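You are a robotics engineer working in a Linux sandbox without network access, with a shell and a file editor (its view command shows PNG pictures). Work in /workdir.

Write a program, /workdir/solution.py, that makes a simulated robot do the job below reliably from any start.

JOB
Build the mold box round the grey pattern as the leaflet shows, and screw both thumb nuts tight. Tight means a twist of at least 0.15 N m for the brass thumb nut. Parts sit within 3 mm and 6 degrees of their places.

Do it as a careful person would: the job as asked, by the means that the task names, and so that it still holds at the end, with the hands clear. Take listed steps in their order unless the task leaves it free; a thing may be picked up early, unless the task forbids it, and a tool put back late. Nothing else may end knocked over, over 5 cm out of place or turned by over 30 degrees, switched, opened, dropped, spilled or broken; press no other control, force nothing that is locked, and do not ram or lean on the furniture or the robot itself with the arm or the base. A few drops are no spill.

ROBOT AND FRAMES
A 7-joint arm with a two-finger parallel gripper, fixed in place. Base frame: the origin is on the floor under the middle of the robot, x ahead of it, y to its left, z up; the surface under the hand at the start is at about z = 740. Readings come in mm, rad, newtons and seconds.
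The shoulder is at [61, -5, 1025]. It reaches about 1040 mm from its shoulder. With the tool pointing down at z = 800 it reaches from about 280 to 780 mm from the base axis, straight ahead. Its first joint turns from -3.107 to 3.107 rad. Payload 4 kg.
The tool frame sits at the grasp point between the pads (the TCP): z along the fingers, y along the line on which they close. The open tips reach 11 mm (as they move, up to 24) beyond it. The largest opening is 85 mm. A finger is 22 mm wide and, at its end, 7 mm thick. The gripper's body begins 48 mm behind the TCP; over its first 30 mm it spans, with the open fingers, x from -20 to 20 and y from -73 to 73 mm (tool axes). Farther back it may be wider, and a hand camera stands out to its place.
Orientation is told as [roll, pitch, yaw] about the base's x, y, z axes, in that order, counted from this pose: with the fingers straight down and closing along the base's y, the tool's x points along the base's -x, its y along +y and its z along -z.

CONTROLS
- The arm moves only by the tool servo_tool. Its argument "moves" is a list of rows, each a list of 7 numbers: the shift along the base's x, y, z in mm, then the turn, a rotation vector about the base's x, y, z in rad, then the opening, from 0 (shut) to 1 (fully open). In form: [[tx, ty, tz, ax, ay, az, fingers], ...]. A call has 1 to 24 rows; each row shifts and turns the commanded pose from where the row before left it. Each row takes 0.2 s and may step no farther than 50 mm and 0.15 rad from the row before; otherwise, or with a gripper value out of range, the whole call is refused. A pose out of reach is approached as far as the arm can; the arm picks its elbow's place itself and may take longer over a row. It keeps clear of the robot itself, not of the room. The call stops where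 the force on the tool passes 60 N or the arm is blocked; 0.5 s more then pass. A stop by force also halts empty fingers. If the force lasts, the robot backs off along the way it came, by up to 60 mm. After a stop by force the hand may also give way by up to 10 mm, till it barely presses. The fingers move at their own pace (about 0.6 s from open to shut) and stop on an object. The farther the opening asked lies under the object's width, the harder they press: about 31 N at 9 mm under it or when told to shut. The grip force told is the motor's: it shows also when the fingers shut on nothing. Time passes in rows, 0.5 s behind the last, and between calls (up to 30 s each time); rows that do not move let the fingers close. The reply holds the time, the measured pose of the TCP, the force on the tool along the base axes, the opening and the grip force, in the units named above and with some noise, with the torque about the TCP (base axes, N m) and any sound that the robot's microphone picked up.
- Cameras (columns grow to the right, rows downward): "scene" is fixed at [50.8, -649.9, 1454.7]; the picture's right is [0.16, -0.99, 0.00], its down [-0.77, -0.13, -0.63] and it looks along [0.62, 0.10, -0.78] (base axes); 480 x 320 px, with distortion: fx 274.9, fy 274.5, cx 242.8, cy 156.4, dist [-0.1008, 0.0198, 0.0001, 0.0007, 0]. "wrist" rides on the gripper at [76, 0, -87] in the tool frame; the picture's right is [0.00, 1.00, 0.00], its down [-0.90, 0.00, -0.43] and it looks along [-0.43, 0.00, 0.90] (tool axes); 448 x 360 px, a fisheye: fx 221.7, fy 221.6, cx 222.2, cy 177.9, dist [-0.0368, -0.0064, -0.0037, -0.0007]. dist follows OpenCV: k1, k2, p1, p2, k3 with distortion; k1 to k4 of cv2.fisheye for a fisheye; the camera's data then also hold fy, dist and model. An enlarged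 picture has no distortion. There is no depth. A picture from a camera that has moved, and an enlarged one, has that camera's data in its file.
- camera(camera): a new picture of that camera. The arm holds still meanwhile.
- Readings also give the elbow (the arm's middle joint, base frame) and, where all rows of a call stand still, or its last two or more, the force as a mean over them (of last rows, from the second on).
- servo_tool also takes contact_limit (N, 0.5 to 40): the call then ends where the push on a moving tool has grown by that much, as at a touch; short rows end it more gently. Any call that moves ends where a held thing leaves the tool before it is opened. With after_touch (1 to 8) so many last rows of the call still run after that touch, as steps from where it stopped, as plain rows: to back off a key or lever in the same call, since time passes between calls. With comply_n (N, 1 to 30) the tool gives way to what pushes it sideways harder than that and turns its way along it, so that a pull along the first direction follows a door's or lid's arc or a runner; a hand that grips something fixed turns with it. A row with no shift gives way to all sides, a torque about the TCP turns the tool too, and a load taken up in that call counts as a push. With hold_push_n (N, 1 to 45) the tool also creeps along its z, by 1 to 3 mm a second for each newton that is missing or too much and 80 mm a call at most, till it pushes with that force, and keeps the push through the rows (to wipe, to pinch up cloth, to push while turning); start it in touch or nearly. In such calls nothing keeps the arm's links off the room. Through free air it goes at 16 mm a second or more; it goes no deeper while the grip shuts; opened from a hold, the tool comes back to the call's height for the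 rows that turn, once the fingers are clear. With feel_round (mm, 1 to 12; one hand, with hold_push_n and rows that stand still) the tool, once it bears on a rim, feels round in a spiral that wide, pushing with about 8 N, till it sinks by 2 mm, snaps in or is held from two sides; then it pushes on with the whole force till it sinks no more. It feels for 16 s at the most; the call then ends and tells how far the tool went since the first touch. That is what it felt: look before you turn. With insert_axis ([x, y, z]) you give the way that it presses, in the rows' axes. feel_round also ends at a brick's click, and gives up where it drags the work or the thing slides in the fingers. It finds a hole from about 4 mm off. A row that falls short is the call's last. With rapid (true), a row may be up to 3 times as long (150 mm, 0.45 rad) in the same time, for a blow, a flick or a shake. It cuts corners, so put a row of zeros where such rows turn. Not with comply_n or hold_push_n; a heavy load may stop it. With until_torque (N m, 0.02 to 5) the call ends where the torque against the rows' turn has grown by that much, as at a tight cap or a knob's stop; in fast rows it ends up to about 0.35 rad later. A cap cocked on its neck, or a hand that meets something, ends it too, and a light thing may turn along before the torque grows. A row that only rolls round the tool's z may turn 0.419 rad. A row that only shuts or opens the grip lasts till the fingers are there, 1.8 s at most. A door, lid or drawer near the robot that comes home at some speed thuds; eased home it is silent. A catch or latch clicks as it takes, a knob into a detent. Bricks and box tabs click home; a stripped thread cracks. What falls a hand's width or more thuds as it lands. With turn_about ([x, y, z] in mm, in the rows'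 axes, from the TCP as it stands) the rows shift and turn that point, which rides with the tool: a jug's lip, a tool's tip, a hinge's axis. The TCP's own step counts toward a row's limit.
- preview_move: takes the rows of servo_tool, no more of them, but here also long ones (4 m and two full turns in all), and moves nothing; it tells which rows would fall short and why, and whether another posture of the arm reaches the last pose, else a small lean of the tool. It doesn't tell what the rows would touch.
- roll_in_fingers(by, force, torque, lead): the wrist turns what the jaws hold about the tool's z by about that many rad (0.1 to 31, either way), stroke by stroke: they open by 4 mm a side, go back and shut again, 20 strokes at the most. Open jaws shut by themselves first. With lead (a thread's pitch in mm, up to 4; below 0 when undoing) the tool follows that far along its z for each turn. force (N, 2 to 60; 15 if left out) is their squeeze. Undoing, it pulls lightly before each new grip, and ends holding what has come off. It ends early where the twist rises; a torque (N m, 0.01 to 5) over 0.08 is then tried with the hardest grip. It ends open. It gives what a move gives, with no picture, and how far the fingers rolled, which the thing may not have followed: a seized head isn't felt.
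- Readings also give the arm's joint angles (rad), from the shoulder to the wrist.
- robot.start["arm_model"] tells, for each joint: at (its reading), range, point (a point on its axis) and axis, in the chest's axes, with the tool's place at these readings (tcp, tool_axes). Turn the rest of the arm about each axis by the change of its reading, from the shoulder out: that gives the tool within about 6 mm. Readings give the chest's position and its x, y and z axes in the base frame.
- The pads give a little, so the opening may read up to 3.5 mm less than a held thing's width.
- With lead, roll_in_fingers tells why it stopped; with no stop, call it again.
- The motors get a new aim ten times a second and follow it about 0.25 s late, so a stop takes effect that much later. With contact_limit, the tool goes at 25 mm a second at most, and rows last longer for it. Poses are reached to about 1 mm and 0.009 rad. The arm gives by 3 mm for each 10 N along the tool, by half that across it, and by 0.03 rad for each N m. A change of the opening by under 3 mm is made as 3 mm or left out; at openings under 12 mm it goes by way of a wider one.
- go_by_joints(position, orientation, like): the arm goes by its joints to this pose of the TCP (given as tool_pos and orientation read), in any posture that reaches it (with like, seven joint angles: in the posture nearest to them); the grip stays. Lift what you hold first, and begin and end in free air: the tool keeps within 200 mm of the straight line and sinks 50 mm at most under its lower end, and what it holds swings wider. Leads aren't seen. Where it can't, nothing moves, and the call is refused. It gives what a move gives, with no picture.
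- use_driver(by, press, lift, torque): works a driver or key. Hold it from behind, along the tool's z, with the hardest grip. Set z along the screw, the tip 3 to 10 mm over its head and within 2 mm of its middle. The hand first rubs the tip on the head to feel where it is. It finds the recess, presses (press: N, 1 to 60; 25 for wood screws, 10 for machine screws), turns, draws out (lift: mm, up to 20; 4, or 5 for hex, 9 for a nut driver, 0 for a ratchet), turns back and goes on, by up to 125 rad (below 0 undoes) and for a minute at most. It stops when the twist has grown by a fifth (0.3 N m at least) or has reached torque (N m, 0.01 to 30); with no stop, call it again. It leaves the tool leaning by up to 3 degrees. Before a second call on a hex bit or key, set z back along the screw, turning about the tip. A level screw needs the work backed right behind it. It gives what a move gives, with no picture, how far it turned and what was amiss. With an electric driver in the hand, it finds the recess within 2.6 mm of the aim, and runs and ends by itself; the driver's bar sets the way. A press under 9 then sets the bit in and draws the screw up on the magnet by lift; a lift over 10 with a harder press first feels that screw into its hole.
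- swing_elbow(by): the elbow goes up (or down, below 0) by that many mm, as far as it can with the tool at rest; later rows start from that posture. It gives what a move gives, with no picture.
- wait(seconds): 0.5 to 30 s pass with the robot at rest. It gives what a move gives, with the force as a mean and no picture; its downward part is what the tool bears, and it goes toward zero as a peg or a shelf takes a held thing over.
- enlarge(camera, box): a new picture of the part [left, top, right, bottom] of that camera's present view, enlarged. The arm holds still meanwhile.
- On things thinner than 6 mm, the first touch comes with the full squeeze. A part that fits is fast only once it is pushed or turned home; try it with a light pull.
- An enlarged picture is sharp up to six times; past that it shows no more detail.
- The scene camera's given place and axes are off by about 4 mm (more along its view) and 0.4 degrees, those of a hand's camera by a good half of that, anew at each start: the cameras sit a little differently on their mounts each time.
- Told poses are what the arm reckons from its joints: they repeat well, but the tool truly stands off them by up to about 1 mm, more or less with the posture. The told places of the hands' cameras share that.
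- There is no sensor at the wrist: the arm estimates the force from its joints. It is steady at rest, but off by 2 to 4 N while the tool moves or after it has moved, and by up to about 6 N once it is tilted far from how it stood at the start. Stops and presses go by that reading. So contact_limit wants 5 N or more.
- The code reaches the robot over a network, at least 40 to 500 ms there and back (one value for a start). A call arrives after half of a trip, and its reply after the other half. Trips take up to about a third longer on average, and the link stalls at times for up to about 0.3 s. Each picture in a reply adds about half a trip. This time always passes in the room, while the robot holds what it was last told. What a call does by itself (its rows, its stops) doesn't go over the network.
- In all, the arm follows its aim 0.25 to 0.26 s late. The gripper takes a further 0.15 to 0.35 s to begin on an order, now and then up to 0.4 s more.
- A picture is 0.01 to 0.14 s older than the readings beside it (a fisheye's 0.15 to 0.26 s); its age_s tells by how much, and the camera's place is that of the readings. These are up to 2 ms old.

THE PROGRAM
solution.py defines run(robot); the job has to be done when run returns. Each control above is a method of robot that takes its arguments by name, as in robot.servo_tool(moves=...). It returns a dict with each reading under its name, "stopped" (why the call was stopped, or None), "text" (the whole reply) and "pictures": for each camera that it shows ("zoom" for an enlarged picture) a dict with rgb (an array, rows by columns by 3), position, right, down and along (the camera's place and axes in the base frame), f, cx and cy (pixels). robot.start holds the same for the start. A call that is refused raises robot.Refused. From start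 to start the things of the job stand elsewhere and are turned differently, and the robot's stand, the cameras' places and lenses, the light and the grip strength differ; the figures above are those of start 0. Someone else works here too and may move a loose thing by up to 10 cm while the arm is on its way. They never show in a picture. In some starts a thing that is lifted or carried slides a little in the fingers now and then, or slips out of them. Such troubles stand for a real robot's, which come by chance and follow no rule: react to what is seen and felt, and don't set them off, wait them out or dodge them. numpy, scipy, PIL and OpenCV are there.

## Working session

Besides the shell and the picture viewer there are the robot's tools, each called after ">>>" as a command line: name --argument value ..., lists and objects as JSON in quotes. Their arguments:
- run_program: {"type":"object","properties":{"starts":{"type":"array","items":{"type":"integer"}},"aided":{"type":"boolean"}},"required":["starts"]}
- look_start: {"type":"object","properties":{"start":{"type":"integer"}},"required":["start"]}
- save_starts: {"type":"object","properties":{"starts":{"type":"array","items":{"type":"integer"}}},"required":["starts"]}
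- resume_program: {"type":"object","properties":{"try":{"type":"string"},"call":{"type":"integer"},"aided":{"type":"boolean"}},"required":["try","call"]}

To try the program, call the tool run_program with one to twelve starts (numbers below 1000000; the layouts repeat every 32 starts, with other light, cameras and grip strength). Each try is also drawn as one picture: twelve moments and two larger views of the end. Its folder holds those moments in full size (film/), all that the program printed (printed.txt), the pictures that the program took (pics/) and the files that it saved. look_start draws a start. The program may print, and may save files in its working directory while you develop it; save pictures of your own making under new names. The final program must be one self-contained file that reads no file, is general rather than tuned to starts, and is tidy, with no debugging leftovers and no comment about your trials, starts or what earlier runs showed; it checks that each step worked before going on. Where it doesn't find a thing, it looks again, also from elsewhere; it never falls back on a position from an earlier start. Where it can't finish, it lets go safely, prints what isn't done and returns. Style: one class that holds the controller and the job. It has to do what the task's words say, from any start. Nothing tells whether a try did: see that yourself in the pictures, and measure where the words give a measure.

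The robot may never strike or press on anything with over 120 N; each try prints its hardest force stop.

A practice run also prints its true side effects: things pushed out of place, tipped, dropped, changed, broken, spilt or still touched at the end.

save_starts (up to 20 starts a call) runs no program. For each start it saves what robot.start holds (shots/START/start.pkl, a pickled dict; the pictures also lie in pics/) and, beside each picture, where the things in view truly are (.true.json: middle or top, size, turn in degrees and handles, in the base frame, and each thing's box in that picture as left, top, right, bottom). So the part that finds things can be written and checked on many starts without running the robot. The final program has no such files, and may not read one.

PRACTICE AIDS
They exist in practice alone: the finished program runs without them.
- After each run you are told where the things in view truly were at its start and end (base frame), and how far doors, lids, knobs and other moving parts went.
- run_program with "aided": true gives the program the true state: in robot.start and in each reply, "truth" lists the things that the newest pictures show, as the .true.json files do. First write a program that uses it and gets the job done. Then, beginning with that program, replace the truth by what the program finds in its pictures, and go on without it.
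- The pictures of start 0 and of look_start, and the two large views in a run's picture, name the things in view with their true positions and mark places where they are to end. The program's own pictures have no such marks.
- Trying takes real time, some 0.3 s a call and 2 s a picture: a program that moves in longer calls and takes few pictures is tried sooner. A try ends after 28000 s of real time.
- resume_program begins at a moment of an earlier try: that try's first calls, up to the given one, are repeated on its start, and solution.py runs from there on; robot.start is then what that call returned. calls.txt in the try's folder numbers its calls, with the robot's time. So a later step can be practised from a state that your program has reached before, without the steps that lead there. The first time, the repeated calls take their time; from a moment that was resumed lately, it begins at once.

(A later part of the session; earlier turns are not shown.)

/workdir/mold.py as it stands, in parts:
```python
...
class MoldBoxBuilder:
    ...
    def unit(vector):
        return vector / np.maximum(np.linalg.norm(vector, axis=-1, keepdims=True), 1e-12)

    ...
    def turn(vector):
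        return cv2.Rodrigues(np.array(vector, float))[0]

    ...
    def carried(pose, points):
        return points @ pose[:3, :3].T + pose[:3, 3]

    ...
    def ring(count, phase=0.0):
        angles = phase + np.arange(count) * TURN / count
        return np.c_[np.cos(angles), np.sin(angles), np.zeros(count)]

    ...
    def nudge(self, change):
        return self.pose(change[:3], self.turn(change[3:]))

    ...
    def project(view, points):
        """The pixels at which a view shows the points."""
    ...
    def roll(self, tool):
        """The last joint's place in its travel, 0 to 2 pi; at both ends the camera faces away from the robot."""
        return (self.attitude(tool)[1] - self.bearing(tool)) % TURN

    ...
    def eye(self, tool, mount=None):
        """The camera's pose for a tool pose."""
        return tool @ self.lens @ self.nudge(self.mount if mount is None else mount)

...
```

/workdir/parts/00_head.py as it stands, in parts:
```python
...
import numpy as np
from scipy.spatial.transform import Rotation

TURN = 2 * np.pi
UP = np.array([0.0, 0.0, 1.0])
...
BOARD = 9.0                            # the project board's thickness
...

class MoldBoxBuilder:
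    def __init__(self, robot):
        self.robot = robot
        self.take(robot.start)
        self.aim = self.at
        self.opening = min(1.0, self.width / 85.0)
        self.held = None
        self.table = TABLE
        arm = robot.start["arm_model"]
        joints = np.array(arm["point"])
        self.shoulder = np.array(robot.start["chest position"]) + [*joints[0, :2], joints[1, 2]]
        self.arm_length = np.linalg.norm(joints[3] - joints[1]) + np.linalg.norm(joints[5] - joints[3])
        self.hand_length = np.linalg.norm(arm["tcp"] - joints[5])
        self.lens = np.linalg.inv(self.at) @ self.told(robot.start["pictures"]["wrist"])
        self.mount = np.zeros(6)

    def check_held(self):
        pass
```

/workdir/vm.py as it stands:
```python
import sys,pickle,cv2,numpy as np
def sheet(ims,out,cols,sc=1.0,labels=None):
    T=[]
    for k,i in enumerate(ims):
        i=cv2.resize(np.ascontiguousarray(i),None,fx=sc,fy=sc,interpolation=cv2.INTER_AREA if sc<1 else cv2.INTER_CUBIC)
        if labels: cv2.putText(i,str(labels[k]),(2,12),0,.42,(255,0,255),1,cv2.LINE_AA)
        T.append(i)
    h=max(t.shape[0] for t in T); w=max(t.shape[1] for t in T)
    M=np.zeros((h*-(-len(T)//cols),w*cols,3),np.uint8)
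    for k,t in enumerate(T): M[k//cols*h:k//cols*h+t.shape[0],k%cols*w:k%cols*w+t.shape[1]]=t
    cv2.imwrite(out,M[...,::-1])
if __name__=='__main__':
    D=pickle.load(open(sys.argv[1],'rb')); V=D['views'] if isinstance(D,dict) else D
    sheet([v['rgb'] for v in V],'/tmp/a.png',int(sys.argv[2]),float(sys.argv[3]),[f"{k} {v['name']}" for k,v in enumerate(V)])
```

View /tmp/a.png

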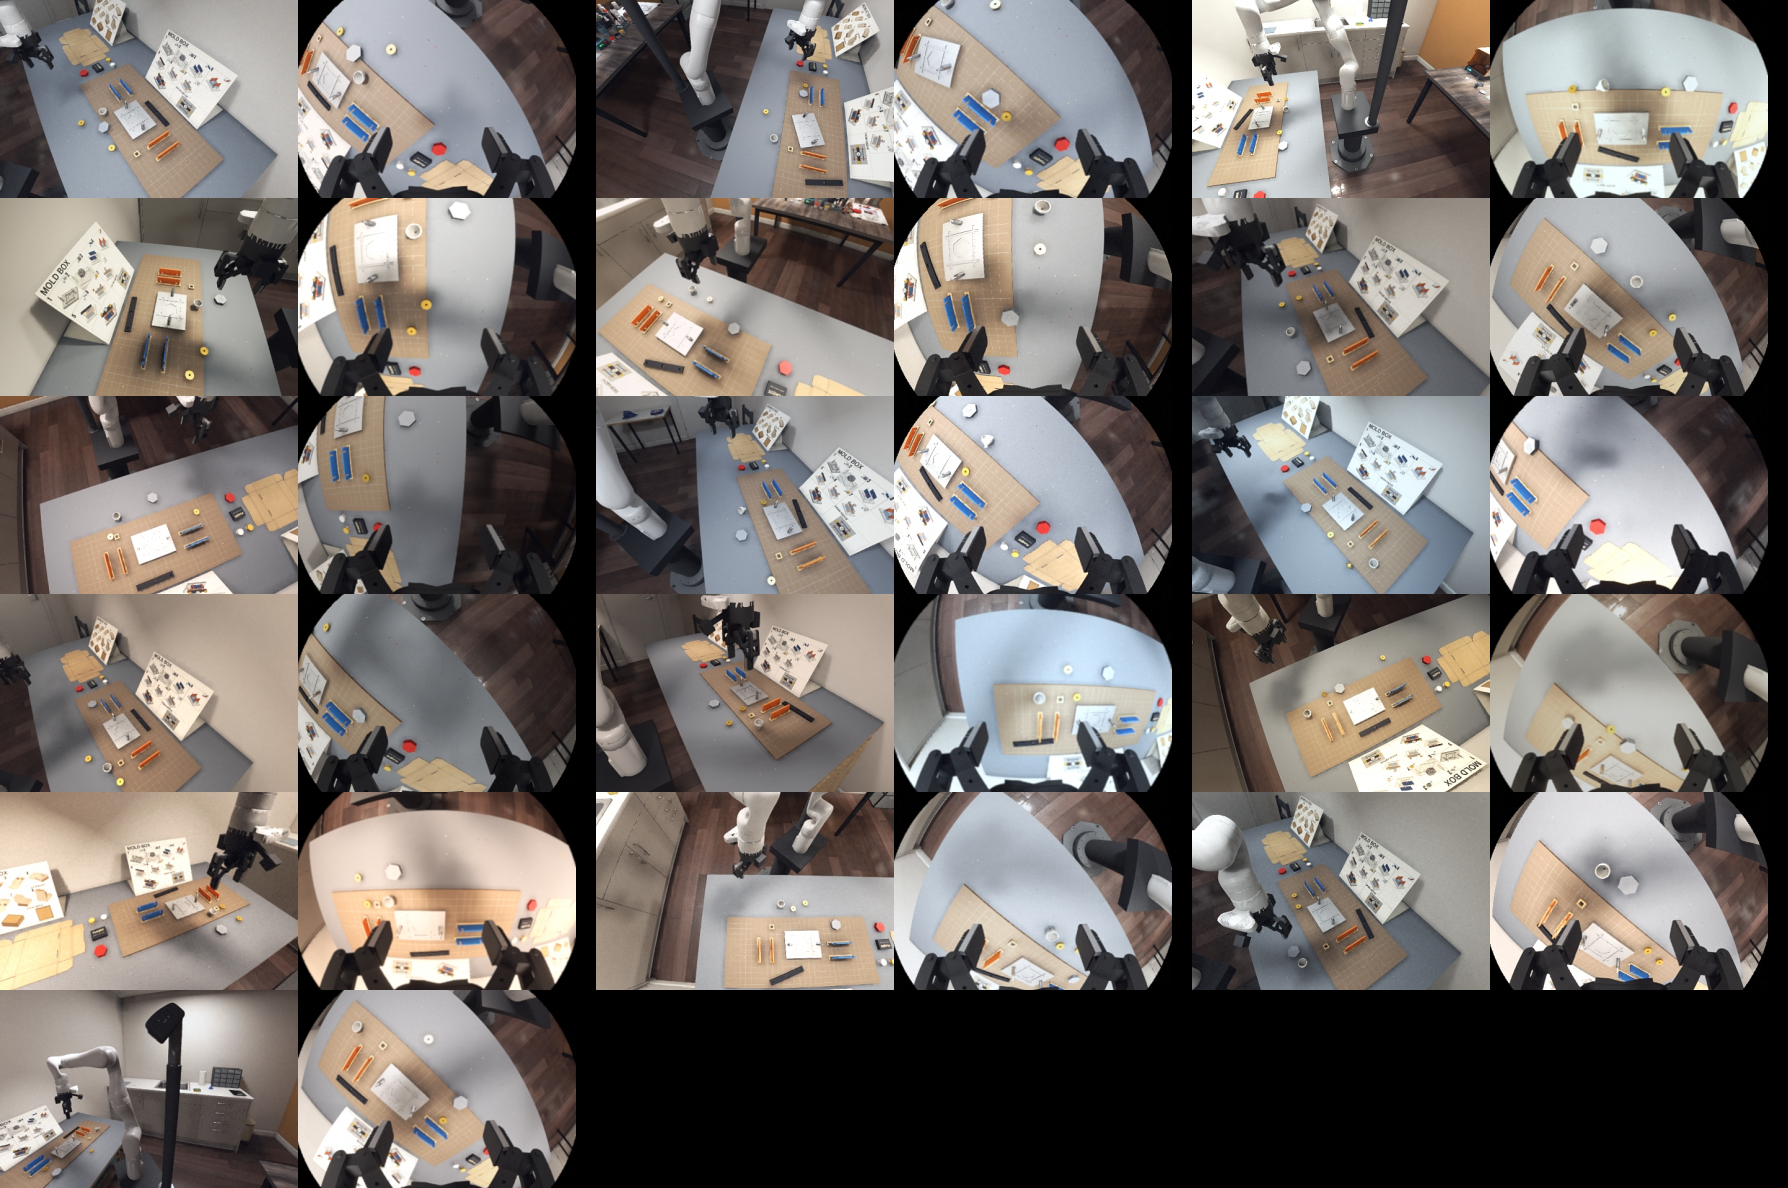

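```bash
cd /workdir && cat > parts/07_shapes.py <<'E'

    # ------------------------------------------------------------------ shapes

    def prism(self, polygon, bottom, top, flare=1.0, spacing=3.0, axes=np.eye(3), centre=(0, 0, 0), rims=(0, 1)):
        """A prism's edges (point, direction, the two faces' normals), skin (point, normal) and hull (planes)."""
        flat = np.array(polygon, float)[:, :2]
        low = np.c_[flat, np.full(len(flat), bottom)] @ axes.T + centre
        high = np.c_[flat * flare, np.full(len(flat), top)] @ axes.T + centre
        sides = self.unit(np.cross(np.roll(low, -1, 0) - low, high - low))
        lines = [(a, b, n, m) for a, b, n, m in zip(low, high, sides, np.roll(sides, 1, 0))]
        for rim in rims:
            loop, cap = ((low, -axes[:, 2]), (high, axes[:, 2]))[rim]
            lines += [(a, b, n, cap) for a, b, n in zip(loop, np.roll(loop, -1, 0), sides)]
        edges = []
        for a, b, n, m in lines:
            count = max(1, round(np.linalg.norm(b - a) / spacing))
            edges += [(a + (b - a) * (k + 0.5) / count, self.unit(b - a), n, m) for k in range(count)]
        edges = np.array(edges)
        inward = self.unit(edges[:, 3] - edges[:, 2] * (edges[:, 2] * edges[:, 3]).sum(1)[:, None])
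        across = self.unit(edges[:, 2] - edges[:, 3] * (edges[:, 2] * edges[:, 3]).sum(1)[:, None])
        skin = np.r_[np.stack([edges[:, 0] - 2.2 * inward, edges[:, 2]], 1),
                     np.stack([edges[:, 0] - 2.2 * across, edges[:, 3]], 1)]
        sharp = np.tile((edges[:, 2] * edges[:, 3]).sum(1) < 0.85, 2)
        planes = np.unique(ConvexHull(np.r_[low, high]).equations.round(6), axis=0)
        return dict(edges=edges, skin=skin[sharp], hulls=[planes], corners=np.r_[low, high])

    def block(self, length, width, bottom, top, **options):
        return self.prism(np.array([[1, 1], [-1, 1], [-1, -1], [1, -1]]) * [length / 2, width / 2], bottom, top,
                          **options)

    def disc(self, radius, bottom, top, **options):
        return self.prism(self.ring(24 if radius > 7.5 else 16) * radius, bottom, top, **options)

    def opening_in(self, shape):
        """Only the upper rim of a shape, as the mouth of a hole."""
        edges = shape["edges"]
        edges = edges[(abs(edges[:, 1, 2]) < 0.01) & (edges[:, 3, 2] > 0.9)].copy()
        edges[:, 2] *= -1
        return dict(edges=edges, skin=shape["skin"][:0], hulls=[], corners=shape["corners"][:0], hole=True)

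    def joined(self, *pieces, **facts):
        shape = {key: np.concatenate([piece[key] for piece in pieces]) for key in ("edges", "skin", "corners")}
        shape["hulls"] = [hull for piece in pieces for hull in piece["hulls"]]
        shape["radius"] = np.linalg.norm(shape["corners"], axis=1).max()
        return dict(shape, **facts)

    def wall(self, length, slot, depth, sign, colour):
        """A wall along x with two slots, open upward (sign 1) or downward (sign -1)."""
        outline = [(-length / 2, -22), (length / 2, -22), (length / 2, 22)]
        for x in (slot, -slot):
            outline += [(x + 3.15, 22), (x + 3.15, 22 - depth), (x - 3.15, 22 - depth), (x - 3.15, 22)]
        outline += [(-length / 2, 22)]
        return self.joined(self.prism(outline, -2.5, 2.5, axes=self.turn([sign * TURN / 4, 0, 0])),
                           colour=colour, folds=2)

    def make_shapes(self):
        """The things of the job, each about its middle; the base and the board about the middle of their tops."""
        grooves = [self.opening_in(self.block(113.4, 6.3, -4, 0, centre=(0, y, 0), spacing=7)) for y in (-38, 38)]
        grooves += [self.opening_in(self.block(6.3, 107.4, -4, 0, centre=(x, 0, 0), spacing=7)) for x in (-41, 41)]
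        studs = [self.disc(*size, centre=(x, 0, 0), rims=[1], spacing=6)
                 for x in (-STUD, STUD) for size in ((7, 0, 40.4), (3, 40.4, 63.5))]
        holes = [self.opening_in(self.disc(r, -5, 5, centre=(x, 0, 0))) for x, r in ((-STUD, 3.5), (0, 6.5), (STUD, 3.5))]
        return {
            "board": self.joined(self.block(760, 330, -BOARD, 0, spacing=12, rims=[1]), colour="brown", folds=2),
            "base": self.joined(self.block(176, 128, -16, 0, rims=[1]), *grooves, *studs,
                                self.opening_in(self.prism(self.ring(6) * 29.04, -4, 0, spacing=6)),
                                colour="grey", folds=2),
            "pattern": self.joined(self.prism(self.ring(6) * 28, -8.5, 8.5), colour="grey", folds=6),
            "blue wall": self.wall(112, 41, 22.5, 1, "blue"),
            "orange wall": self.wall(106, 38, 23, -1, "orange"),
            "bar": self.joined(self.block(170, 24, -5, 5, spacing=4), *holes, colour="black", folds=2),
            "nut": self.joined(self.disc(13.8, -2, 7), self.disc(8, -7, -2, rims=[0]),
                               self.opening_in(self.disc(3.3, -7, 7)), colour="brass", folds=0),
            "cone": self.joined(self.disc(18, 10.5, 18), self.disc(6, -8, 10.5, flare=3, rims=[0]),
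                                self.disc(6, -18, -8, rims=[0]), self.opening_in(self.disc(16, 0, 18)),
                                colour="grey", folds=0),
            "rack": self.joined(self.block(120, 14, -3, 3), colour="wood", folds=2),
            "holder": self.joined(self.block(24, 24, -5.5, 5.5), self.opening_in(self.block(13, 13, 0, 5.5)),
                                  colour="wood", folds=4),
        }
E
cat > parts/20_see.py <<'E'

    # ------------------------------------------------------------------ finding shapes in pictures

    def hidden(self, points, source, shape, pose, margin):
        """Which points a shape, grown by the margin, hides from a source."""
        local = (np.r_[points, [source]] - pose[:3, 3]) @ pose[:3, :3]
        hit = np.zeros(len(points), bool)
        for planes in shape["hulls"]:
            height = local @ planes[:, :3].T + planes[:, 3] - margin
            near, far = height[:-1], height[-1]
            share = near / (near - far + 1e-9)
            enter = np.where(near > 0, np.where(far > 0, 2, share), 0).max(1)
            leave = np.where((far > 0) & (near <= 0), share, 1).min(1)
            hit |= enter < leave
        return hit

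    def visible(self, view, shape, pose, others=(), key="edges"):
        """The samples of a shape's edges or skin that a view can show."""
        source = view["eye"][:3, 3]
        samples = shape[key]
        ray = self.unit((source - pose[:3, 3]) @ pose[:3, :3] - samples[:, 0])
        if key == "edges":
            a, b = (samples[:, 2] * ray).sum(1), (samples[:, 3] * ray).sum(1)
            sharp = (samples[:, 2] * samples[:, 3]).sum(1) < 0.85
            samples = samples[np.where(sharp, np.maximum(a, b) > 0.02, a * b < 0)]
        else:
            samples = samples[(samples[:, 1] * ray).sum(1) > 0.25]
        points = self.carried(pose, samples[:, 0])
        hit = self.hidden(points, source, shape, pose, -0.35)
        for other, place, margin in others:
            hit |= self.hidden(points, source, other, place, margin)
        return samples[~hit]

    def normals(self, view, pose, edges):
        """Where edge samples lie in a view, and the directions across them."""
        pixels = self.project(view, self.carried(pose, edges[:, 0]))
        along = self.unit(self.project(view, self.carried(pose, edges[:, 0] + 0.1 * edges[:, 1])) - pixels)
        return pixels, along[:, ::-1] * [-1, 1]

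    @staticmethod
    def tones(view):
        """A view's picture as lightness and two colour differences, on a scale that shadows hardly change."""
        if "tones" not in view:
            red, green, blue = np.log(view["rgb"].astype(np.float32) + 14).transpose(2, 0, 1)
            view["tones"] = cv2.GaussianBlur(np.dstack([(red + green + blue) / 3, red - green, green - blue]),
                                             (0, 0), 0.8)
        return view["tones"]

    def seek_edges(self, view, pose, edges, reach):
        """The pictured edge nearest to each sample: its pixel, the direction across it and how clear it is."""
        pixels, across = self.normals(view, pose, edges)
        steps = np.arange(-reach - 2, reach + 2.01, 0.5)
        profile = 0
        for aside in (-1.5, 0, 1.5):
            line = (pixels + aside * across[:, ::-1] * [-1, 1])[:, None] + across[:, None] * steps[:, None]
            profile = profile + cv2.remap(self.tones(view), line.astype(np.float32), None, cv2.INTER_CUBIC,
                                          borderMode=cv2.BORDER_REPLICATE) / 3
        slope = np.linalg.norm(profile[:, 2:] - profile[:, :-2], axis=2)
        before, middle, after = slope[:, :-2], slope[:, 1:-1], slope[:, 2:]
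        clear = np.clip((middle - np.percentile(slope, 15, axis=1)[:, None] - 0.004) / 0.016, 0, None)
        merit = np.where((middle >= before) & (middle >= after), np.sqrt(np.minimum(clear, 6)), 0)
        best = (merit * np.exp(-0.7 * (steps[2:-2] / reach) ** 2)).argmax(1)
        a, b, c, clear, merit = (m[np.arange(len(edges)), best] for m in (before, middle, after, clear, merit))
        offset = steps[2:-2][best] + 0.25 * np.clip((a - c) / np.minimum(a - 2 * b + c, -1e-9), -2, 2)
        inside = ((pixels > 3) & (pixels < np.array(view["rgb"].shape[1::-1]) - 4)).all(1)
        return pixels + across * offset[:, None], across, np.where(merit > 0, np.minimum(clear, 1), 0) * inside, inside

    def adjust(self, scenes, slack, reaches):
        """Finds the numbers x, each about within its slack, at which scenes(x) fit their pictures best.

        scenes(x) lists (view, shape, pose, what may hide it). Returns x and each scene's share of edges found."""
        x, slack = np.zeros(len(slack)), np.array(slack, float)
        for reach in reaches:
            samples = [self.visible(*scene) for scene in scenes(x)]
            found = [self.seek_edges(view, pose, edges, reach) if len(edges) else None
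                     for (view, _, pose, _), edges in zip(scenes(x), samples)]
            if not any(found):
                return x, np.zeros(len(found))

            def misses(y):
                return [((self.project(view, self.carried(pose, edges[:, 0])) - hit[0]) * hit[1]).sum(1)
                        for (view, _, pose, _), edges, hit in zip(scenes(y), samples, found) if hit]

            trust = np.concatenate([hit[2] for hit in found if hit])
            miss = np.concatenate(misses(x))
            slopes = np.array([np.concatenate(misses(x + step)) - miss for step in np.diag(slack) * 1e-3]).T * 1e3
            change = np.zeros(len(x))
            for spread in np.geomspace(reach, max(0.4, reach / 5), 6):
                weight = 0.5 * trust / (1 + ((miss + slopes @ change) / spread) ** 2) ** 2
                change = -np.linalg.solve((slopes.T * weight) @ slopes + np.eye(len(x)),
                                          (slopes.T * weight) @ miss + x / slack)
            x = x + change * slack
        left = iter(misses(x))
        return x, np.array([(hit[2] * np.exp(-(next(left) / 1.3) ** 2)).sum() / max(hit[3].sum(), 0.3 * len(hit[3]), 12)
                            if hit else 0 for hit in found])

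    def fit(self, views, name, pose, slack, reaches=(5, 3, 2, 2), others=()):
        """A thing's pose, refined on views, and how well each view bears it out."""
        def scenes(x):
            return [(view, self.shapes[name], pose @ self.nudge(x), others) for view in views]

        x, scores = self.adjust(scenes, slack, reaches)
        return pose @ self.nudge(x), scores
E
python - <<'E'
import re
s=open('/workdir/parts/00_head.py').read()
s=s.replace("from scipy.spatial.transform","from scipy.spatial import ConvexHull\nfrom scipy.spatial.transform").replace("CLEAR =","STUD = 72.0                            # the studs' distance from the base's middle\nCLEAR =",1).replace("        self.mount = np.zeros(6)\n","        self.mount = np.zeros(6)\n        self.shapes = self.make_shapes()\n")
open('/workdir/parts/00_head.py','w').write(s)
E
cat build.sh; sh build.sh
cat > dev.py <<'E'
import pickle,glob,time,sys,types
from mold import *
from vm import sheet
np.set_printoptions(precision=2,suppress=True,linewidth=200)
def load(path):
    D=pickle.load(open(path,'rb')); m=MoldBoxBuilder(types.SimpleNamespace(start=D['start'])); return m,D['views'],D['truth']
SETS=sorted(glob.glob('runs/01[01]_start*/views.pkl'),key=lambda p:int(p.split('start')[1].split('/')[0]))
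def draw(m,v,items,sc=1,crop=None):
    im=cv2.resize(v['rgb'],None,fx=sc,fy=sc,interpolation=cv2.INTER_CUBIC)
    for name,pose,*o in items:
        sh=m.shapes[name] if isinstance(name,str) else name
        E=m.visible(v,sh,pose,o[0] if o else ())
        for q in m.project(v,m.carried(pose,E[:,0])):
            if abs(q).max()<3000: cv2.circle(im,tuple(int(round(((k+.5)*sc-.5)*16)) for k in q),16,(0,255,0),-1,cv2.LINE_AA,4)
    return im
def truth(m,T,n):
    o=[]
    for t in T:
        if all(w in t['name'] for w in n.split()):
            p=np.array(t['centre'])
            if n=='base': p[2]=765
            if n=='board': p[2]=749
            o.append((m.pose(p,m.turn(UP*np.radians(t['yaw']))),t['tilt']))
    return o
E
cat > t2.py <<'E'
from dev import *
ims=[];cal={}
for p in SETS:
    m,V,T=load(p); B=truth(m,T,'base')[0][0]; vs=[v for v in V if v['name']=='base']
    t=time.time()
    def scenes(x): return [(dict(v,eye=m.eye(v['tool'],x[6:])),m.shapes['base'],B@m.nudge(x[:6]),()) for v in vs]
    for v in vs: m.tones(v)
    x,s=m.adjust(scenes,[5,5,.05,.003,.003,.05,3,3,4,.005,.005,.005],(12,8,5,3,2,2))
    print(p,x[:6]*[1,1,1,1e3,1e3,1e3],x[6:]*[1,1,1,1e3,1e3,1e3],s,round(time.time()-t,2))
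    cal[p]=x[6:]
    sc=scenes(x)[1]; ims.append(draw(m,sc[0],[('base',sc[2])]))
pickle.dump(cal,open('cal.pkl','wb'))
sheet(ims,'/tmp/a.png',4,1)
E
python t2.py
```

```text
cd /workdir; cat parts/*.py > mold.py
runs/011_start0/views.pkl [-0.5  -0.12 -0.   -1.36 -0.31 -0.69] [-1.4   2.3   0.47 -4.08 -2.   -0.66] [0.9  0.85 0.91] 0.11
runs/011_start1/views.pkl [-0.3   0.01 -0.   -0.72  0.5  -0.49] [0.84 1.92 1.76 1.06 1.61 0.65] [0.9  0.88 0.9 ] 0.1
runs/010_start2/views.pkl [ 0.36 -0.49  0.   -1.05 -0.95  2.52] [ 1.91 -2.15 -1.16 -3.74  2.54  0.71] [0.88 0.84 0.9 ] 0.1
runs/011_start3/views.pkl [-0.78  0.36 -0.    0.49 -0.67 -2.61] [-1.16  0.13 -0.08 -0.48  0.51  0.51] [0.84 0.85 0.85] 0.09
runs/011_start7/views.pkl [ 0.08 -0.62 -0.   -0.79  0.25 -6.86] [ 1.39  0.81 -0.46  1.65 -0.75 -1.05] [0.91 0.87 0.9 ] 0.1
runs/010_start8/views.pkl [ 0.62 -0.12 -0.   -1.17 -0.24  0.45] [ 0.47  1.63 -3.78  1.13 -1.82 -0.82] [0.88 0.84 0.89] 0.1
runs/011_start11/views.pkl [-0.73 -0.25  0.   -2.05  0.34 -0.39] [-0.92  1.2   1.01  2.12  1.96  0.87] [0.84 0.84 0.86] 0.1
runs/011_start36/views.pkl [-0.48 -0.32 -0.   -1.8   0.82 -0.23] [ 0.03  0.96 -1.07 -3.13  0.64  0.35] [0.87 0.86 0.91] 0.1
runs/011_start37/views.pkl [-0.05 -0.68 -0.   -0.83  0.2  -1.52] [-0.52 -0.22 -0.28  1.29  2.27  0.95] [0.91 0.87 0.91] 0.11
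runs/011_start38/views.pkl [-0.14  0.23  0.   -0.31 -0.68 -0.63] [ 1.98 -1.26 -0.74 -0.38  2.76  0.81] [0.92 0.87 0.93] 0.1
```

View /tmp/a.png

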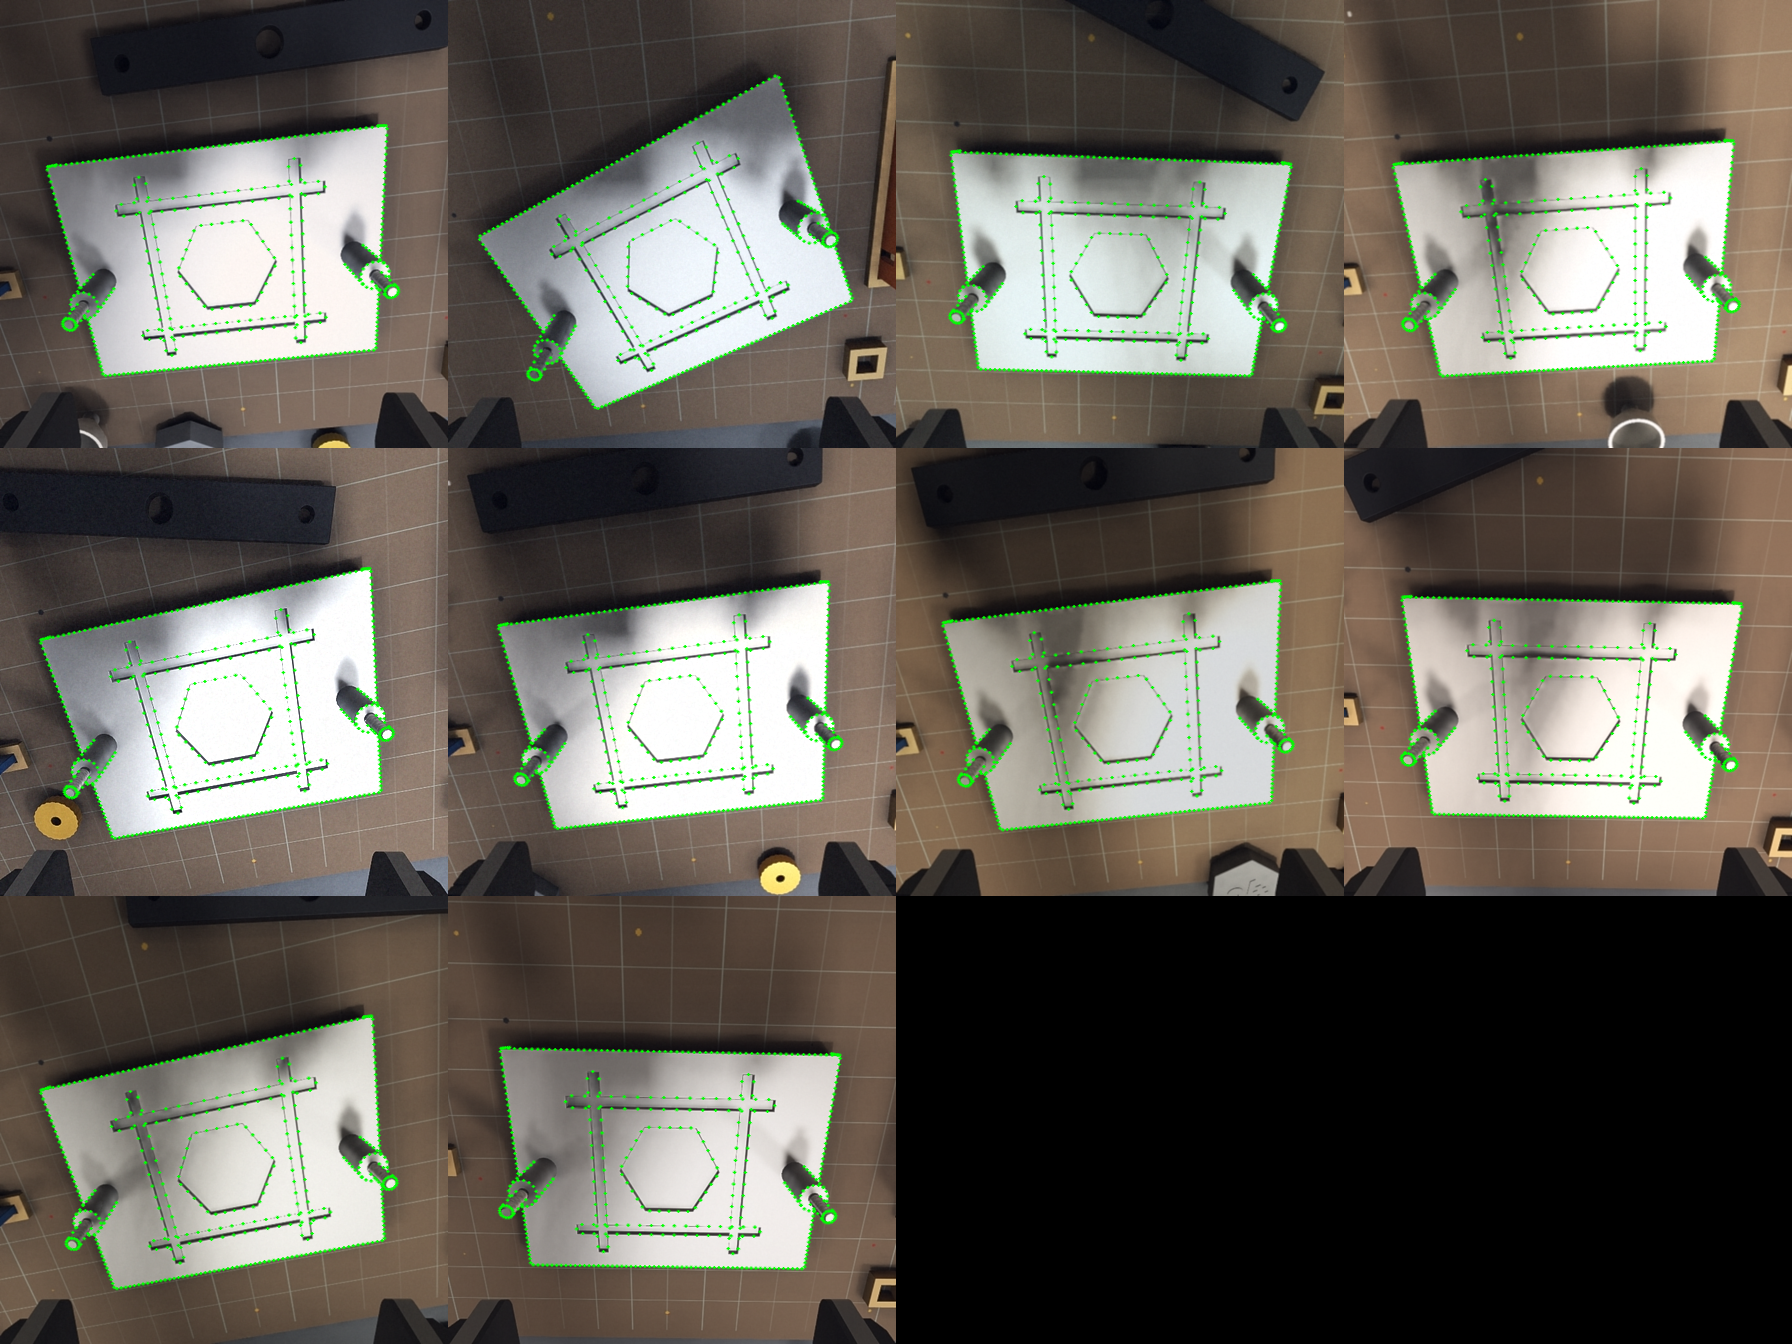

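```bash
cd /workdir && python - <<'E'
s=open('parts/20_see.py').read()
a=s.index("    @staticmethod\n    def tones"); b=s.index("    def seek_edges")
s=s[:a]+'''    @staticmethod
    def tones(view):
        """A view's picture, smoothed, as lightness and two colour differences."""
        if "tones" not in view:
            mix = np.array([[1 / 3, 1 / 3, 1 / 3], [1, -1, 0], [0, 1, -1]], np.float32)
            view["tones"] = cv2.GaussianBlur(view["rgb"].astype(np.float32) @ mix.T, (0, 0), 0.8)
        return view["tones"]

'''+s[b:]
s=s.replace("slope = np.linalg.norm(profile[:, 2:] - profile[:, :-2], axis=2)\n","slope = np.linalg.norm(profile[:, 2:] - profile[:, :-2], axis=2) / (profile[..., :1].mean(1) + 20)\n")
open('parts/20_see.py','w').write(s)
E
sh build.sh; python t2.py; cat > t3.py <<'E'
from dev import *
cal=pickle.load(open('cal.pkl','rb'))
import collections
ST=collections.defaultdict(list)
for p in SETS:
    m,V,T=load(p); m.mount=cal[p]
    for v in V:
        if v['name']!='fish': v['eye']=m.eye(v['tool'])
    ov=[v for v in V if v['name']=='over']
    def col(v,name,P):
        S=m.visible(v,m.shapes[name],P,(),'skin'); u=m.project(v,m.carried(P,S[:,0])).round().astype(int)
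        u=u[((u>0)&(u<447)).all(1)]
        return np.log(cv2.GaussianBlur(v['rgb'],(0,0),.8)[u[:,1],u[:,0]]+4.)
    bd=truth(m,T,'board'); B=truth(m,T,'base')[0][0]
    ref=None
    pts=B[:3,3]+np.random.default_rng(0).uniform(-130,130,(600,3))*[1,1,0]-[0,0,16]
    pts=pts[np.linalg.norm(pts-B[:3,3],axis=1)>110]
    cs=[]
    for v in ov:
        u=m.project(v,pts).round().astype(int); u=u[((u>0)&(u<447)).all(1)]; cs.append(np.log(v['rgb'][u[:,1],u[:,0]]+4.))
    cs=np.concatenate(cs); f=lambda c:np.c_[c.mean(1),c[:,0]-c[:,1],c[:,1]-c[:,2]]
    print(p,'board',np.percentile(f(cs),[30,50,80],axis=0).T.ravel())
    for name in ('base','pattern','blue wall','orange wall','bar','nut','cone'):
        C=[]
        for P,tilt in truth(m,T,name):
            if tilt>3: continue
            for v in V:
                if v['name']=='fish': continue
                u=m.project(v,P[None,:3,3])[0]
                if u.min()>30 and u.max()<420 and v['name'] in ('over',name.split()[0]):
                    c=f(col(v,name,P)); C.append(c); ST[name].append(np.median(c,0))
        if C and p in SETS[2:7:2]: print('   %-12s'%name,np.percentile(np.concatenate(C),[15,50,85],axis=0).T.ravel())
for k,c in ST.items(): print('%-12s'%k,np.percentile(c,[0,10,50,90,100],axis=0).T.ravel())
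E
python t3.py
```

```text
runs/011_start0/views.pkl [-0.49 -0.14 -0.   -1.21 -0.35 -0.78] [-1.4   2.49  0.24 -3.47 -1.99 -0.66] [0.9  0.86 0.91] 0.11
runs/011_start1/views.pkl [-0.3   0.04 -0.   -0.95  0.66 -0.56] [0.97 2.11 1.55 1.71 1.19 0.47] [0.9  0.87 0.89] 0.11
runs/010_start2/views.pkl [ 0.36 -0.51  0.   -0.48 -0.72  2.44] [ 1.95 -2.   -1.55 -3.28  2.43  0.73] [0.88 0.86 0.9 ] 0.1
runs/011_start3/views.pkl [-0.79  0.31 -0.    0.73 -0.78 -2.85] [-1.15  0.34 -0.39  0.19  0.49  0.53] [0.85 0.85 0.85] 0.1
runs/011_start7/views.pkl [ 0.1  -0.64 -0.   -0.61  0.4  -6.79] [ 1.42  0.89 -0.58  1.96 -0.84 -1.08] [0.91 0.86 0.9 ] 0.08
runs/010_start8/views.pkl [ 0.62 -0.16 -0.   -0.73 -0.36  0.23] [ 0.42  1.89 -4.04  2.02 -1.65 -0.7 ] [0.88 0.84 0.89] 0.1
runs/011_start11/views.pkl [-0.74 -0.29  0.   -1.62  0.46 -0.59] [-0.99  1.4   0.73  2.8   2.22  1.02] [0.84 0.84 0.87] 0.1
runs/011_start36/views.pkl [-0.47 -0.35 -0.   -1.48  0.7  -0.25] [ 0.03  1.1  -1.33 -2.68  0.73  0.29] [0.88 0.86 0.91] 0.11
runs/011_start37/views.pkl [-0.04 -0.7  -0.   -0.54  0.17 -1.52] [-0.49 -0.07 -0.55  1.78  2.2   1.03] [0.91 0.88 0.91] 0.11
runs/011_start38/views.pkl [-0.14  0.21 -0.   -0.05 -0.65 -0.71] [ 1.98 -1.06 -0.96  0.28  2.78  0.85] [0.91 0.86 0.93] 0.12
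runs/011_start0/views.pkl board [4.53 4.69 4.95 0.14 0.15 0.16 0.1  0.11 0.13]
runs/011_start1/views.pkl board [4.54 4.67 4.9  0.12 0.13 0.15 0.09 0.1  0.13]
runs/010_start2/views.pkl board [4.54 4.7  4.98 0.11 0.13 0.14 0.17 0.19 0.21]
   base         [ 4.73  5.19  5.48 -0.05 -0.03  0.   -0.    0.02  0.05]
   pattern      [ 4.16  4.93  5.26 -0.07 -0.05 -0.04 -0.05 -0.01  0.  ]
   blue wall    [ 4.47  4.68  4.93 -0.75 -0.58 -0.41 -0.47 -0.42 -0.33]
   orange wall  [4.18 4.76 4.99 0.28 0.48 0.7  0.39 0.55 0.68]
   bar          [ 3.57  3.83  4.03 -0.07 -0.05 -0.03 -0.14 -0.1  -0.07]
   nut          [4.01 4.99 5.29 0.01 0.14 0.23 0.2  0.71 0.88]
runs/011_start3/views.pkl board [4.87 4.99 5.23 0.15 0.16 0.19 0.18 0.2  0.21]
runs/011_start7/views.pkl board [4.6  4.78 4.96 0.12 0.14 0.16 0.09 0.11 0.14]
   base         [ 4.83  5.29  5.55 -0.01 -0.    0.01 -0.04 -0.02  0.  ]
   pattern      [ 4.48  4.98  5.33 -0.06 -0.04 -0.03 -0.12 -0.08 -0.05]
   blue wall    [ 4.53  4.82  5.01 -0.71 -0.54 -0.12 -0.54 -0.44 -0.24]
   orange wall  [4.28 4.76 5.09 0.31 0.55 0.72 0.36 0.55 0.66]
   bar          [ 3.46  3.84  3.96 -0.07 -0.04  0.   -0.2  -0.17 -0.13]
   nut          [4.06 5.   5.34 0.05 0.18 0.32 0.34 0.61 0.76]
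runs/010_start8/views.pkl board [4.66 4.8  5.01 0.13 0.15 0.17 0.11 0.13 0.15]
runs/011_start11/views.pkl board [4.39 4.64 4.93 0.15 0.18 0.21 0.22 0.25 0.27]
   base         [ 4.53  5.11  5.33 -0.    0.03  0.06  0.    0.07  0.1 ]
   pattern      [3.91 4.8  5.25 0.01 0.02 0.04 0.03 0.05 0.05]
   blue wall    [ 4.49  4.72  4.88 -0.61 -0.47 -0.32 -0.38 -0.31 -0.23]
   orange wall  [4.07 4.5  4.86 0.29 0.56 0.76 0.45 0.65 0.83]
   bar          [ 3.09  3.53  3.7   0.    0.04  0.11 -0.12 -0.04  0.03]
   nut          [ 3.82  4.89  5.3  -0.    0.14  0.24  0.09  0.48  0.99]
   cone         [4.55 4.92 5.13 0.03 0.06 0.11 0.07 0.12 0.18]
runs/011_start36/views.pkl board [4.65 4.84 5.04 0.19 0.21 0.23 0.2  0.21 0.22]
runs/011_start37/views.pkl board [4.47 4.58 4.82 0.17 0.18 0.19 0.18 0.2  0.22]
runs/011_start38/views.pkl board [4.58 4.68 4.8  0.2  0.2  0.21 0.19 0.19 0.21]
base         [ 4.81  4.94  5.26  5.4   5.54 -0.04 -0.02  0.01  0.05  0.09 -0.04 -0.03  0.02  0.05  0.1 ]
blue wall    [ 4.37  4.53  4.76  5.03  5.19 -0.78 -0.7  -0.51 -0.42 -0.4  -0.58 -0.5  -0.41 -0.29 -0.25]
orange wall  [4.15 4.49 4.79 5.06 5.14 0.31 0.37 0.53 0.64 0.69 0.4  0.45 0.58 0.73 0.81]
bar          [ 3.4   3.61  3.73  3.86  3.98 -0.06 -0.04  0.    0.06  0.09 -0.18 -0.17 -0.11 -0.07  0.  ]
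nut          [ 4.31  4.69  5.1   5.5   5.56 -0.04  0.    0.15  0.24  0.28  0.    0.11  0.61  0.87  0.98]
cone         [ 4.55  4.61  5.    5.3   5.39 -0.01  0.    0.04  0.09  0.1  -0.01  0.01  0.05  0.11  0.17]
pattern      [ 4.48  4.7   4.95  5.28  5.45 -0.05 -0.05 -0.01  0.03  0.04 -0.09 -0.08 -0.01  0.02  0.05]
```

```bash
cd /workdir && cat >> parts/20_see.py <<'E'

    def chroma(self, view):
        """Lightness and the two colour ratios of each pixel, as logarithms, less the camera's colour cast."""
        red, green, blue = np.log(cv2.GaussianBlur(view["rgb"].astype(np.float32), (0, 0), 0.8) + 4).transpose(2, 0, 1)
        return (red + green + blue) / 3, np.dstack([red - green, green - blue]) - self.cast

    def likeness(self, view, colour):
        """How like a colour each pixel is, 0 to 1."""
        if colour not in view:
            light, ratios = self.chroma(view)
            hue = np.array(COLOURS[colour])
            nearest = np.clip(ratios @ hue / (hue @ hue), 0.55, 1.4)[..., None] * hue
            like = np.exp(-((ratios - nearest) ** 2).sum(2) / (0.11 + 0.1 * np.linalg.norm(hue)) ** 2)
            if colour == "black":
                like *= np.clip((4.6 - light) / 0.4, 0, 1)
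            elif colour == "brass":
                like = np.maximum(like, np.clip((light - 5.25) / 0.15, 0, 0.7))
            view[colour] = like
        return view[colour]

    def coloured(self, view, name, pose, others=()):
        """How far a thing's visible skin has the colour that it should."""
        shape = self.shapes[name]
        pixels = self.project(view, self.carried(pose, self.visible(view, shape, pose, others, "skin")[:, 0]))
        u, v = pixels[((pixels > 0) & (pixels < np.array(view["rgb"].shape[1::-1]) - 1)).all(1)].round().astype(int).T
        return self.likeness(view, shape["colour"])[v, u].mean() if len(u) > 5 else 0.0

    def responses(self, view):
        """For eight directions, how clear an edge lies across it at or next to each pixel, 0 to 1."""
        tones = self.tones(view)
        detail = (tones - cv2.GaussianBlur(tones, (0, 0), 3)) / (cv2.GaussianBlur(tones[..., :1], (0, 0), 2) + 20)[..., None]
        gx, gy = (cv2.Sobel(detail, -1, *order) / 8 for order in ((1, 0), (0, 1)))
        xx, yy, xy = (cv2.GaussianBlur((a * b).sum(2), (0, 0), 0.8) for a, b in ((gx, gx), (gy, gy), (gx, gy)))
        size, angle = np.hypot(xx - yy, 2 * xy) ** 0.5, np.arctan2(2 * xy, xx - yy)
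        size *= (size / (cv2.dilate(size, np.ones((5, 5))) + 1e-6))
        clear = np.clip(size / 0.025 - 0.1, 0, 1) ** 0.6
        return [cv2.dilate(clear * np.clip(4 * np.cos(angle - k * TURN / 8) - 2.6, 0, 1), np.ones((2, 2)))
                for k in range(8)]

    @staticmethod
    def resized(view, factor):
        picture = cv2.resize(view["rgb"], None, fx=factor, fy=factor, interpolation=cv2.INTER_AREA)
        return dict(rgb=picture, eye=view["eye"], f=view["f"] * factor,
                    cx=(view["cx"] + 0.5) * factor - 0.5, cy=(view["cy"] + 0.5) * factor - 0.5)

    @staticmethod
    def onto(view, pixels, height):
        """The points at a height that an enlarged picture shows at these pixels."""
        rays = np.c_[(pixels - [view["cx"], view["cy"]]) / view["f"], np.ones(len(pixels))] @ view["eye"][:3, :3].T
        return view["eye"][:3, 3] + rays * (height - view["eye"][2, 3]) / np.minimum(rays[:, 2:], -0.05)

    def ground(self, point):
        """The height of what lies under a point: the board or the bare table."""
        if self.board is None:
            return self.table + BOARD
        x, y, _ = abs((point - self.board[:3, 3]) @ self.board[:3, :3])
        return self.table + BOARD * (x < 380 and y < 165)

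    def attitudes(self, name, thorough):
        """The ways in which a thing may lie."""
        folds = self.shapes[name]["folds"]
        if not folds:
            tilts = {"nut": range(15, 181, 15) if thorough else (25, 50, 75, 95, 180),
                     "cone": range(20, 181, 15) if thorough else (50, 68, 180)}[name]
            return [np.eye(3)] + [self.turn(axis * tilt) for tilt in np.radians(tilts)
                                  for axis in self.ring(max(1, round((26 if thorough else 18) * np.sin(tilt))))]
        count = {2: 48, 4: 10, 6: 8}[folds]
        leans = [np.zeros(3)] + (list(self.ring(8 if thorough else 4) * 0.28) if name == "pattern" else [])
        return [self.turn(lean) @ self.turn(UP * k * TURN / folds / count) for lean in leans for k in range(count)]

    def match(self, view, name, attitudes, around=None, within=1e4):
        """The poses at which a thing's outline and colour suit a view, with their merits, the best first."""
        shape = self.shapes[name]
        middle = self.onto(view, np.array([view["rgb"].shape[1::-1]]) / 2, self.table)[0] if around is None else around
        scale = view["f"] / ((middle - view["eye"][:3, 3]) @ view["eye"][:3, 2])
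        view = self.resized(view, min(1.0, np.clip(34 / shape["radius"], 0.5, 1.7) / scale))
        size = np.array(view["rgb"].shape[1::-1])
        span = min(64, 2 * int(within * view["f"] / (view["eye"][2, 3] - middle[2])) + 2)
        like = self.likeness(view, shape["colour"])
        maps = np.array([cv2.GaussianBlur(m, (0, 0), 0.7) for m in self.responses(view)] + [like])
        maps = np.pad((maps * 255).astype(np.uint8), ((0, 0), (128, 128), (128, 128)), constant_values=60)
        windows = np.lib.stride_tricks.sliding_window_view(maps, (span, span), axis=(1, 2))
        origin = self.project(view, middle[None])[0].round().astype(int)
        found = []
        for centre in origin + span * np.array([(i, j) for i in range(-7, 8) for j in range(-7, 8)]):
            low, high = np.maximum(centre - span // 2, 0), np.minimum(centre + span // 2, size)
            spot = self.onto(view, centre[None], middle[2])[0]
            if (high <= low).any() or like[low[1]:high[1], low[0]:high[0]].max() < 0.5 or np.linalg.norm(
                    self.onto(view, np.clip(origin, low, high)[None], middle[2])[0] - middle) > within:
                continue
            poses, merits = [], []
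            for axes in attitudes:
                height = self.ground(spot) - (shape["corners"] @ axes[2]).min()
                pose = self.pose(self.onto(view, centre[None], height)[0], axes)
                edges, skin = self.visible(view, shape, pose), self.visible(view, shape, pose, key="skin")
                pixels, across = self.normals(view, pose, edges[::len(edges) // 90 + 1])
                bins = np.round(np.arctan2(across[:, 1], across[:, 0]) * 16 / TURN).astype(int) % 8
                inner = self.project(view, self.carried(pose, skin[::len(skin) // 30 + 1, 0]))
                (u, v), (i, j) = (np.clip(p.round().astype(int) + 128 - span // 2, 0, size + 256 - span).T
                                  for p in (pixels, inner))
                poses.append(pose)
                merits.append(windows[bins, v, u].mean(0, np.float32) * (windows[8, j, i].mean(0, np.float32) + 60))
            merits = np.array(merits) / (255 * 315)
            best = merits.max(0)
            for v, u in np.argwhere((best == cv2.dilate(best, np.ones((7, 7)))) & (best > 0.22)):
                for k in np.argsort(-merits[:, v, u])[:3]:
                    point = self.onto(view, centre[None] + [u, v] - span // 2, poses[k][2, 3])[0]
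                    found.append((merits[k, v, u], self.pose(point, attitudes[k])))
        return sorted(found, key=lambda item: -item[0])
E
python - <<'E'
s=open('/workdir/parts/00_head.py').read()
s=s.replace("\n\nclass Mold",'''
# The logarithms of red over green and of green over blue.
COLOURS = {"grey": (0.01, 0.01), "black": (-0.01, -0.12), "brown": (0.15, 0.15), "wood": (0.14, 0.33),
           "blue": (-0.53, -0.43), "orange": (0.55, 0.58), "brass": (0.17, 0.65)}


class Mold''',1).replace("        self.shapes =","        self.cast = np.zeros(2)\n        self.board = None\n        self.shapes =")
open('/workdir/parts/00_head.py','w').write(s)
E
sh build.sh
cat >> dev.py <<'E'
def ready(p):
    m,V,T=load(p); m.mount=pickle.load(open('cal.pkl','rb'))[p]
    for v in V:
        if v['name']!='fish': v['eye']=m.eye(v['tool'])
    B=truth(m,T,'base')[0][0]; v=[v for v in V if v['name']=='base'][0]
    r=m.chroma(v)[1].reshape(-1,2); r=r[(r.sum(1)>.12)]; m.cast=np.median(r,0)-.15
    b=[w for w,_ in truth(m,T,'blue wall')]; o=b[0][:3,1]*np.sign(b[0][:3,1]@B[:3,3]); l=np.cross(UP,o)
    c=(b[0][:3,3]+b[1][:3,3])/2-l*190-o*2.5; c[2]=749
    m.board=m.pose(c,b[0][:3,:3])
    return m,V,T
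E
cat > t4.py <<'E'
from dev import *
names=sys.argv[1].split(',')
for p in SETS:
    m,V,T=ready(p); ov=[v for v in V if v['name']=='over']; line=p.split('/')[1][4:].ljust(8)
    for name in names:
        t=time.time(); F=[]
        for v in ov: F+=m.match(v,name,m.attitudes(name,False))
        F.sort(key=lambda f:-f[0]); K=[]
        for s,P in F:
            if all(np.linalg.norm((P-Q)[:2,3])>20 for _,Q in K): K.append((s,P))
            if len(K)>4: break
        G=[P for P,_ in truth(m,T,name)]
        line+=' | '+name[:4]+' '+' '.join(('*' if any(np.linalg.norm((P-g)[:2,3])<10 for g in G) else '')+'%d'%(s*100) for s,P in K[:4])+' %.0fs'%(time.time()-t)
    print(line,flush=True)
E
export OMP_NUM_THREADS=1; python t4.py "base,pattern,cone" > /tmp/o1 & python t4.py "blue wall,orange wall,bar,nut" > /tmp/o2; wait; cat /tmp/o1 /tmp/o2
```

```text
start0   | base *47 33 30 30 11s | patt *80 78 55 54 6s | cone *84 79 75 62 8s
start1   | base *48 28 28 27 12s | patt *83 79 49 48 6s | cone 87 63 59 57 7s
start2   | base *49 31 30 30 11s | patt *78 62 55 47 6s | cone 82 *59 57 57 8s
start3   | base *47 32 31 31 11s | patt *76 58 53 52 6s | cone *96 79 62 60 7s
start7   | base *52 33 30 30 10s | patt *90 79 54 52 6s | cone 70 57 56 55 8s
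start8   | base *48 30 30 29 12s | patt *82 68 55 50 6s | cone 89 69 63 62 8s
start11  | base *42 36 33 33 11s | patt *60 55 52 49 6s | cone *95 71 67 61 8s
start36  | base *47 31 29 29 12s | patt *83 67 52 49 6s | cone 92 83 76 68 8s
start37  | base *53 34 31 30 12s | patt 78 *77 52 50 6s | cone *95 74 55 53 8s
start38  | base *50 30 28 28 11s | patt 73 *62 53 47 6s | cone *95 86 62 59 8s
start0   | blue *64 *62 50 46 1s | oran *88 *74 54 38 2s | bar *55 52 47 35 2s | nut *92 *91 52 51 6s
start1   | blue *82 *64 38 31 1s | oran *74 *72 56 47 2s | bar *80 39 36 35 3s | nut *95 *82 59 50 6s
start2   | blue *70 *62 52 39 1s | oran *69 *67 45 40 2s | bar 55 51 37 34 2s | nut *92 *70 54 49 6s
start3   | blue *62 *59 35 32 1s | oran 67 *64 *63 46 2s | bar *64 36 36 34 2s | nut *94 *83 51 46 7s
start7   | blue *65 *62 40 31 1s | oran *92 *80 57 37 2s | bar *77 57 38 35 2s | nut *94 *85 52 51 6s
start8   | blue *61 55 *53 38 1s | oran 74 *71 *66 51 2s | bar *75 41 38 38 2s | nut *91 *62 47 47 6s
start11  | blue *60 *60 42 41 1s | oran *78 *71 46 39 1s | bar *68 42 41 41 2s | nut *84 *45 43 42 4s
start36  | blue *68 *64 45 38 1s | oran *71 *70 45 41 2s | bar *73 37 37 36 2s | nut *95 *74 52 47 5s
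start37  | blue *61 *60 38 35 1s | oran *83 *80 53 36 2s | bar *61 48 45 45 2s | nut *83 *81 53 47 5s
start38  | blue *67 *60 49 43 1s | oran *73 *69 55 38 2s | bar *71 43 38 37 2s | nut *92 *92 54 51 4s
```

```bash
cd /workdir && cat > t5.py <<'E'
from dev import *
ims=[];lab=[]
for p,name in [(SETS[1],'cone'),(SETS[4],'cone'),(SETS[5],'cone'),(SETS[7],'cone'),(SETS[2],'bar'),(SETS[3],'orange wall')]:
    m,V,T=ready(p); ov=[v for v in V if v['name']=='over']; F=[]
    for v in ov: F+=[(s,P,v) for s,P in m.match(v,name,m.attitudes(name,False))]
    F.sort(key=lambda f:-f[0]); K=[]
    for s,P,v in F:
        if all(np.linalg.norm((P-Q)[:2,3])>20 for _,Q,_ in K): K.append((s,P,v))
        if len(K)>2: break
    print(name,truth(m,T,name)[0][0][:3,3],[P[:3,3] for _,P,_ in K])
    for s,P,v in K:
        im=np.pad(draw(m,v,[(name,P)],2),((150,150),(150,150),(0,0))); u=(m.project(v,P[None,:3,3])[0]*2).astype(int).clip(0,895)
        ims.append(im[u[1]:u[1]+300,u[0]:u[0]+300]); lab.append('%s %.2f'%(name,s))
sheet(ims,'/tmp/a.png',6,.8,lab)
E
OMP_NUM_THREADS=1 python t5.py
```

```text
cone [ 256. -400.  758.] [array([ 268.35, -390.47,  756.14]), array([ 310.73, -257.7 ,  758.  ]), array([ 244.18, -405.11,  756.1 ])]
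cone [ 360. -312.  752.] [array([ 346.55, -312.79,  758.  ]), array([ 432.95, -445.42,  761.63]), array([ 416.02, -425.71,  761.63])]
cone [ 184. -614.  767.] [array([ 193.55, -623.18,  765.14]), array([ 177.03, -602.93,  765.16]), array([ 798.02, -250.87,  756.1 ])]
cone [ -22. -427.  758.] [array([  -7.48, -422.71,  756.1 ]), array([ 489.65, -737.38,  756.1 ]), array([ -32.2 , -417.83,  756.14])]
bar [765.   5. 754.] [array([773.13,  23.41, 754.  ]), array([761.77,  -6.12, 754.  ]), array([747.22, -40.67, 754.  ])]
orange wall [-135. -663.  771.] [array([-194.03, -684.79,  771.  ]), array([-201.14, -658.3 ,  771.  ]), array([-132.84, -661.76,  771.  ])]
```

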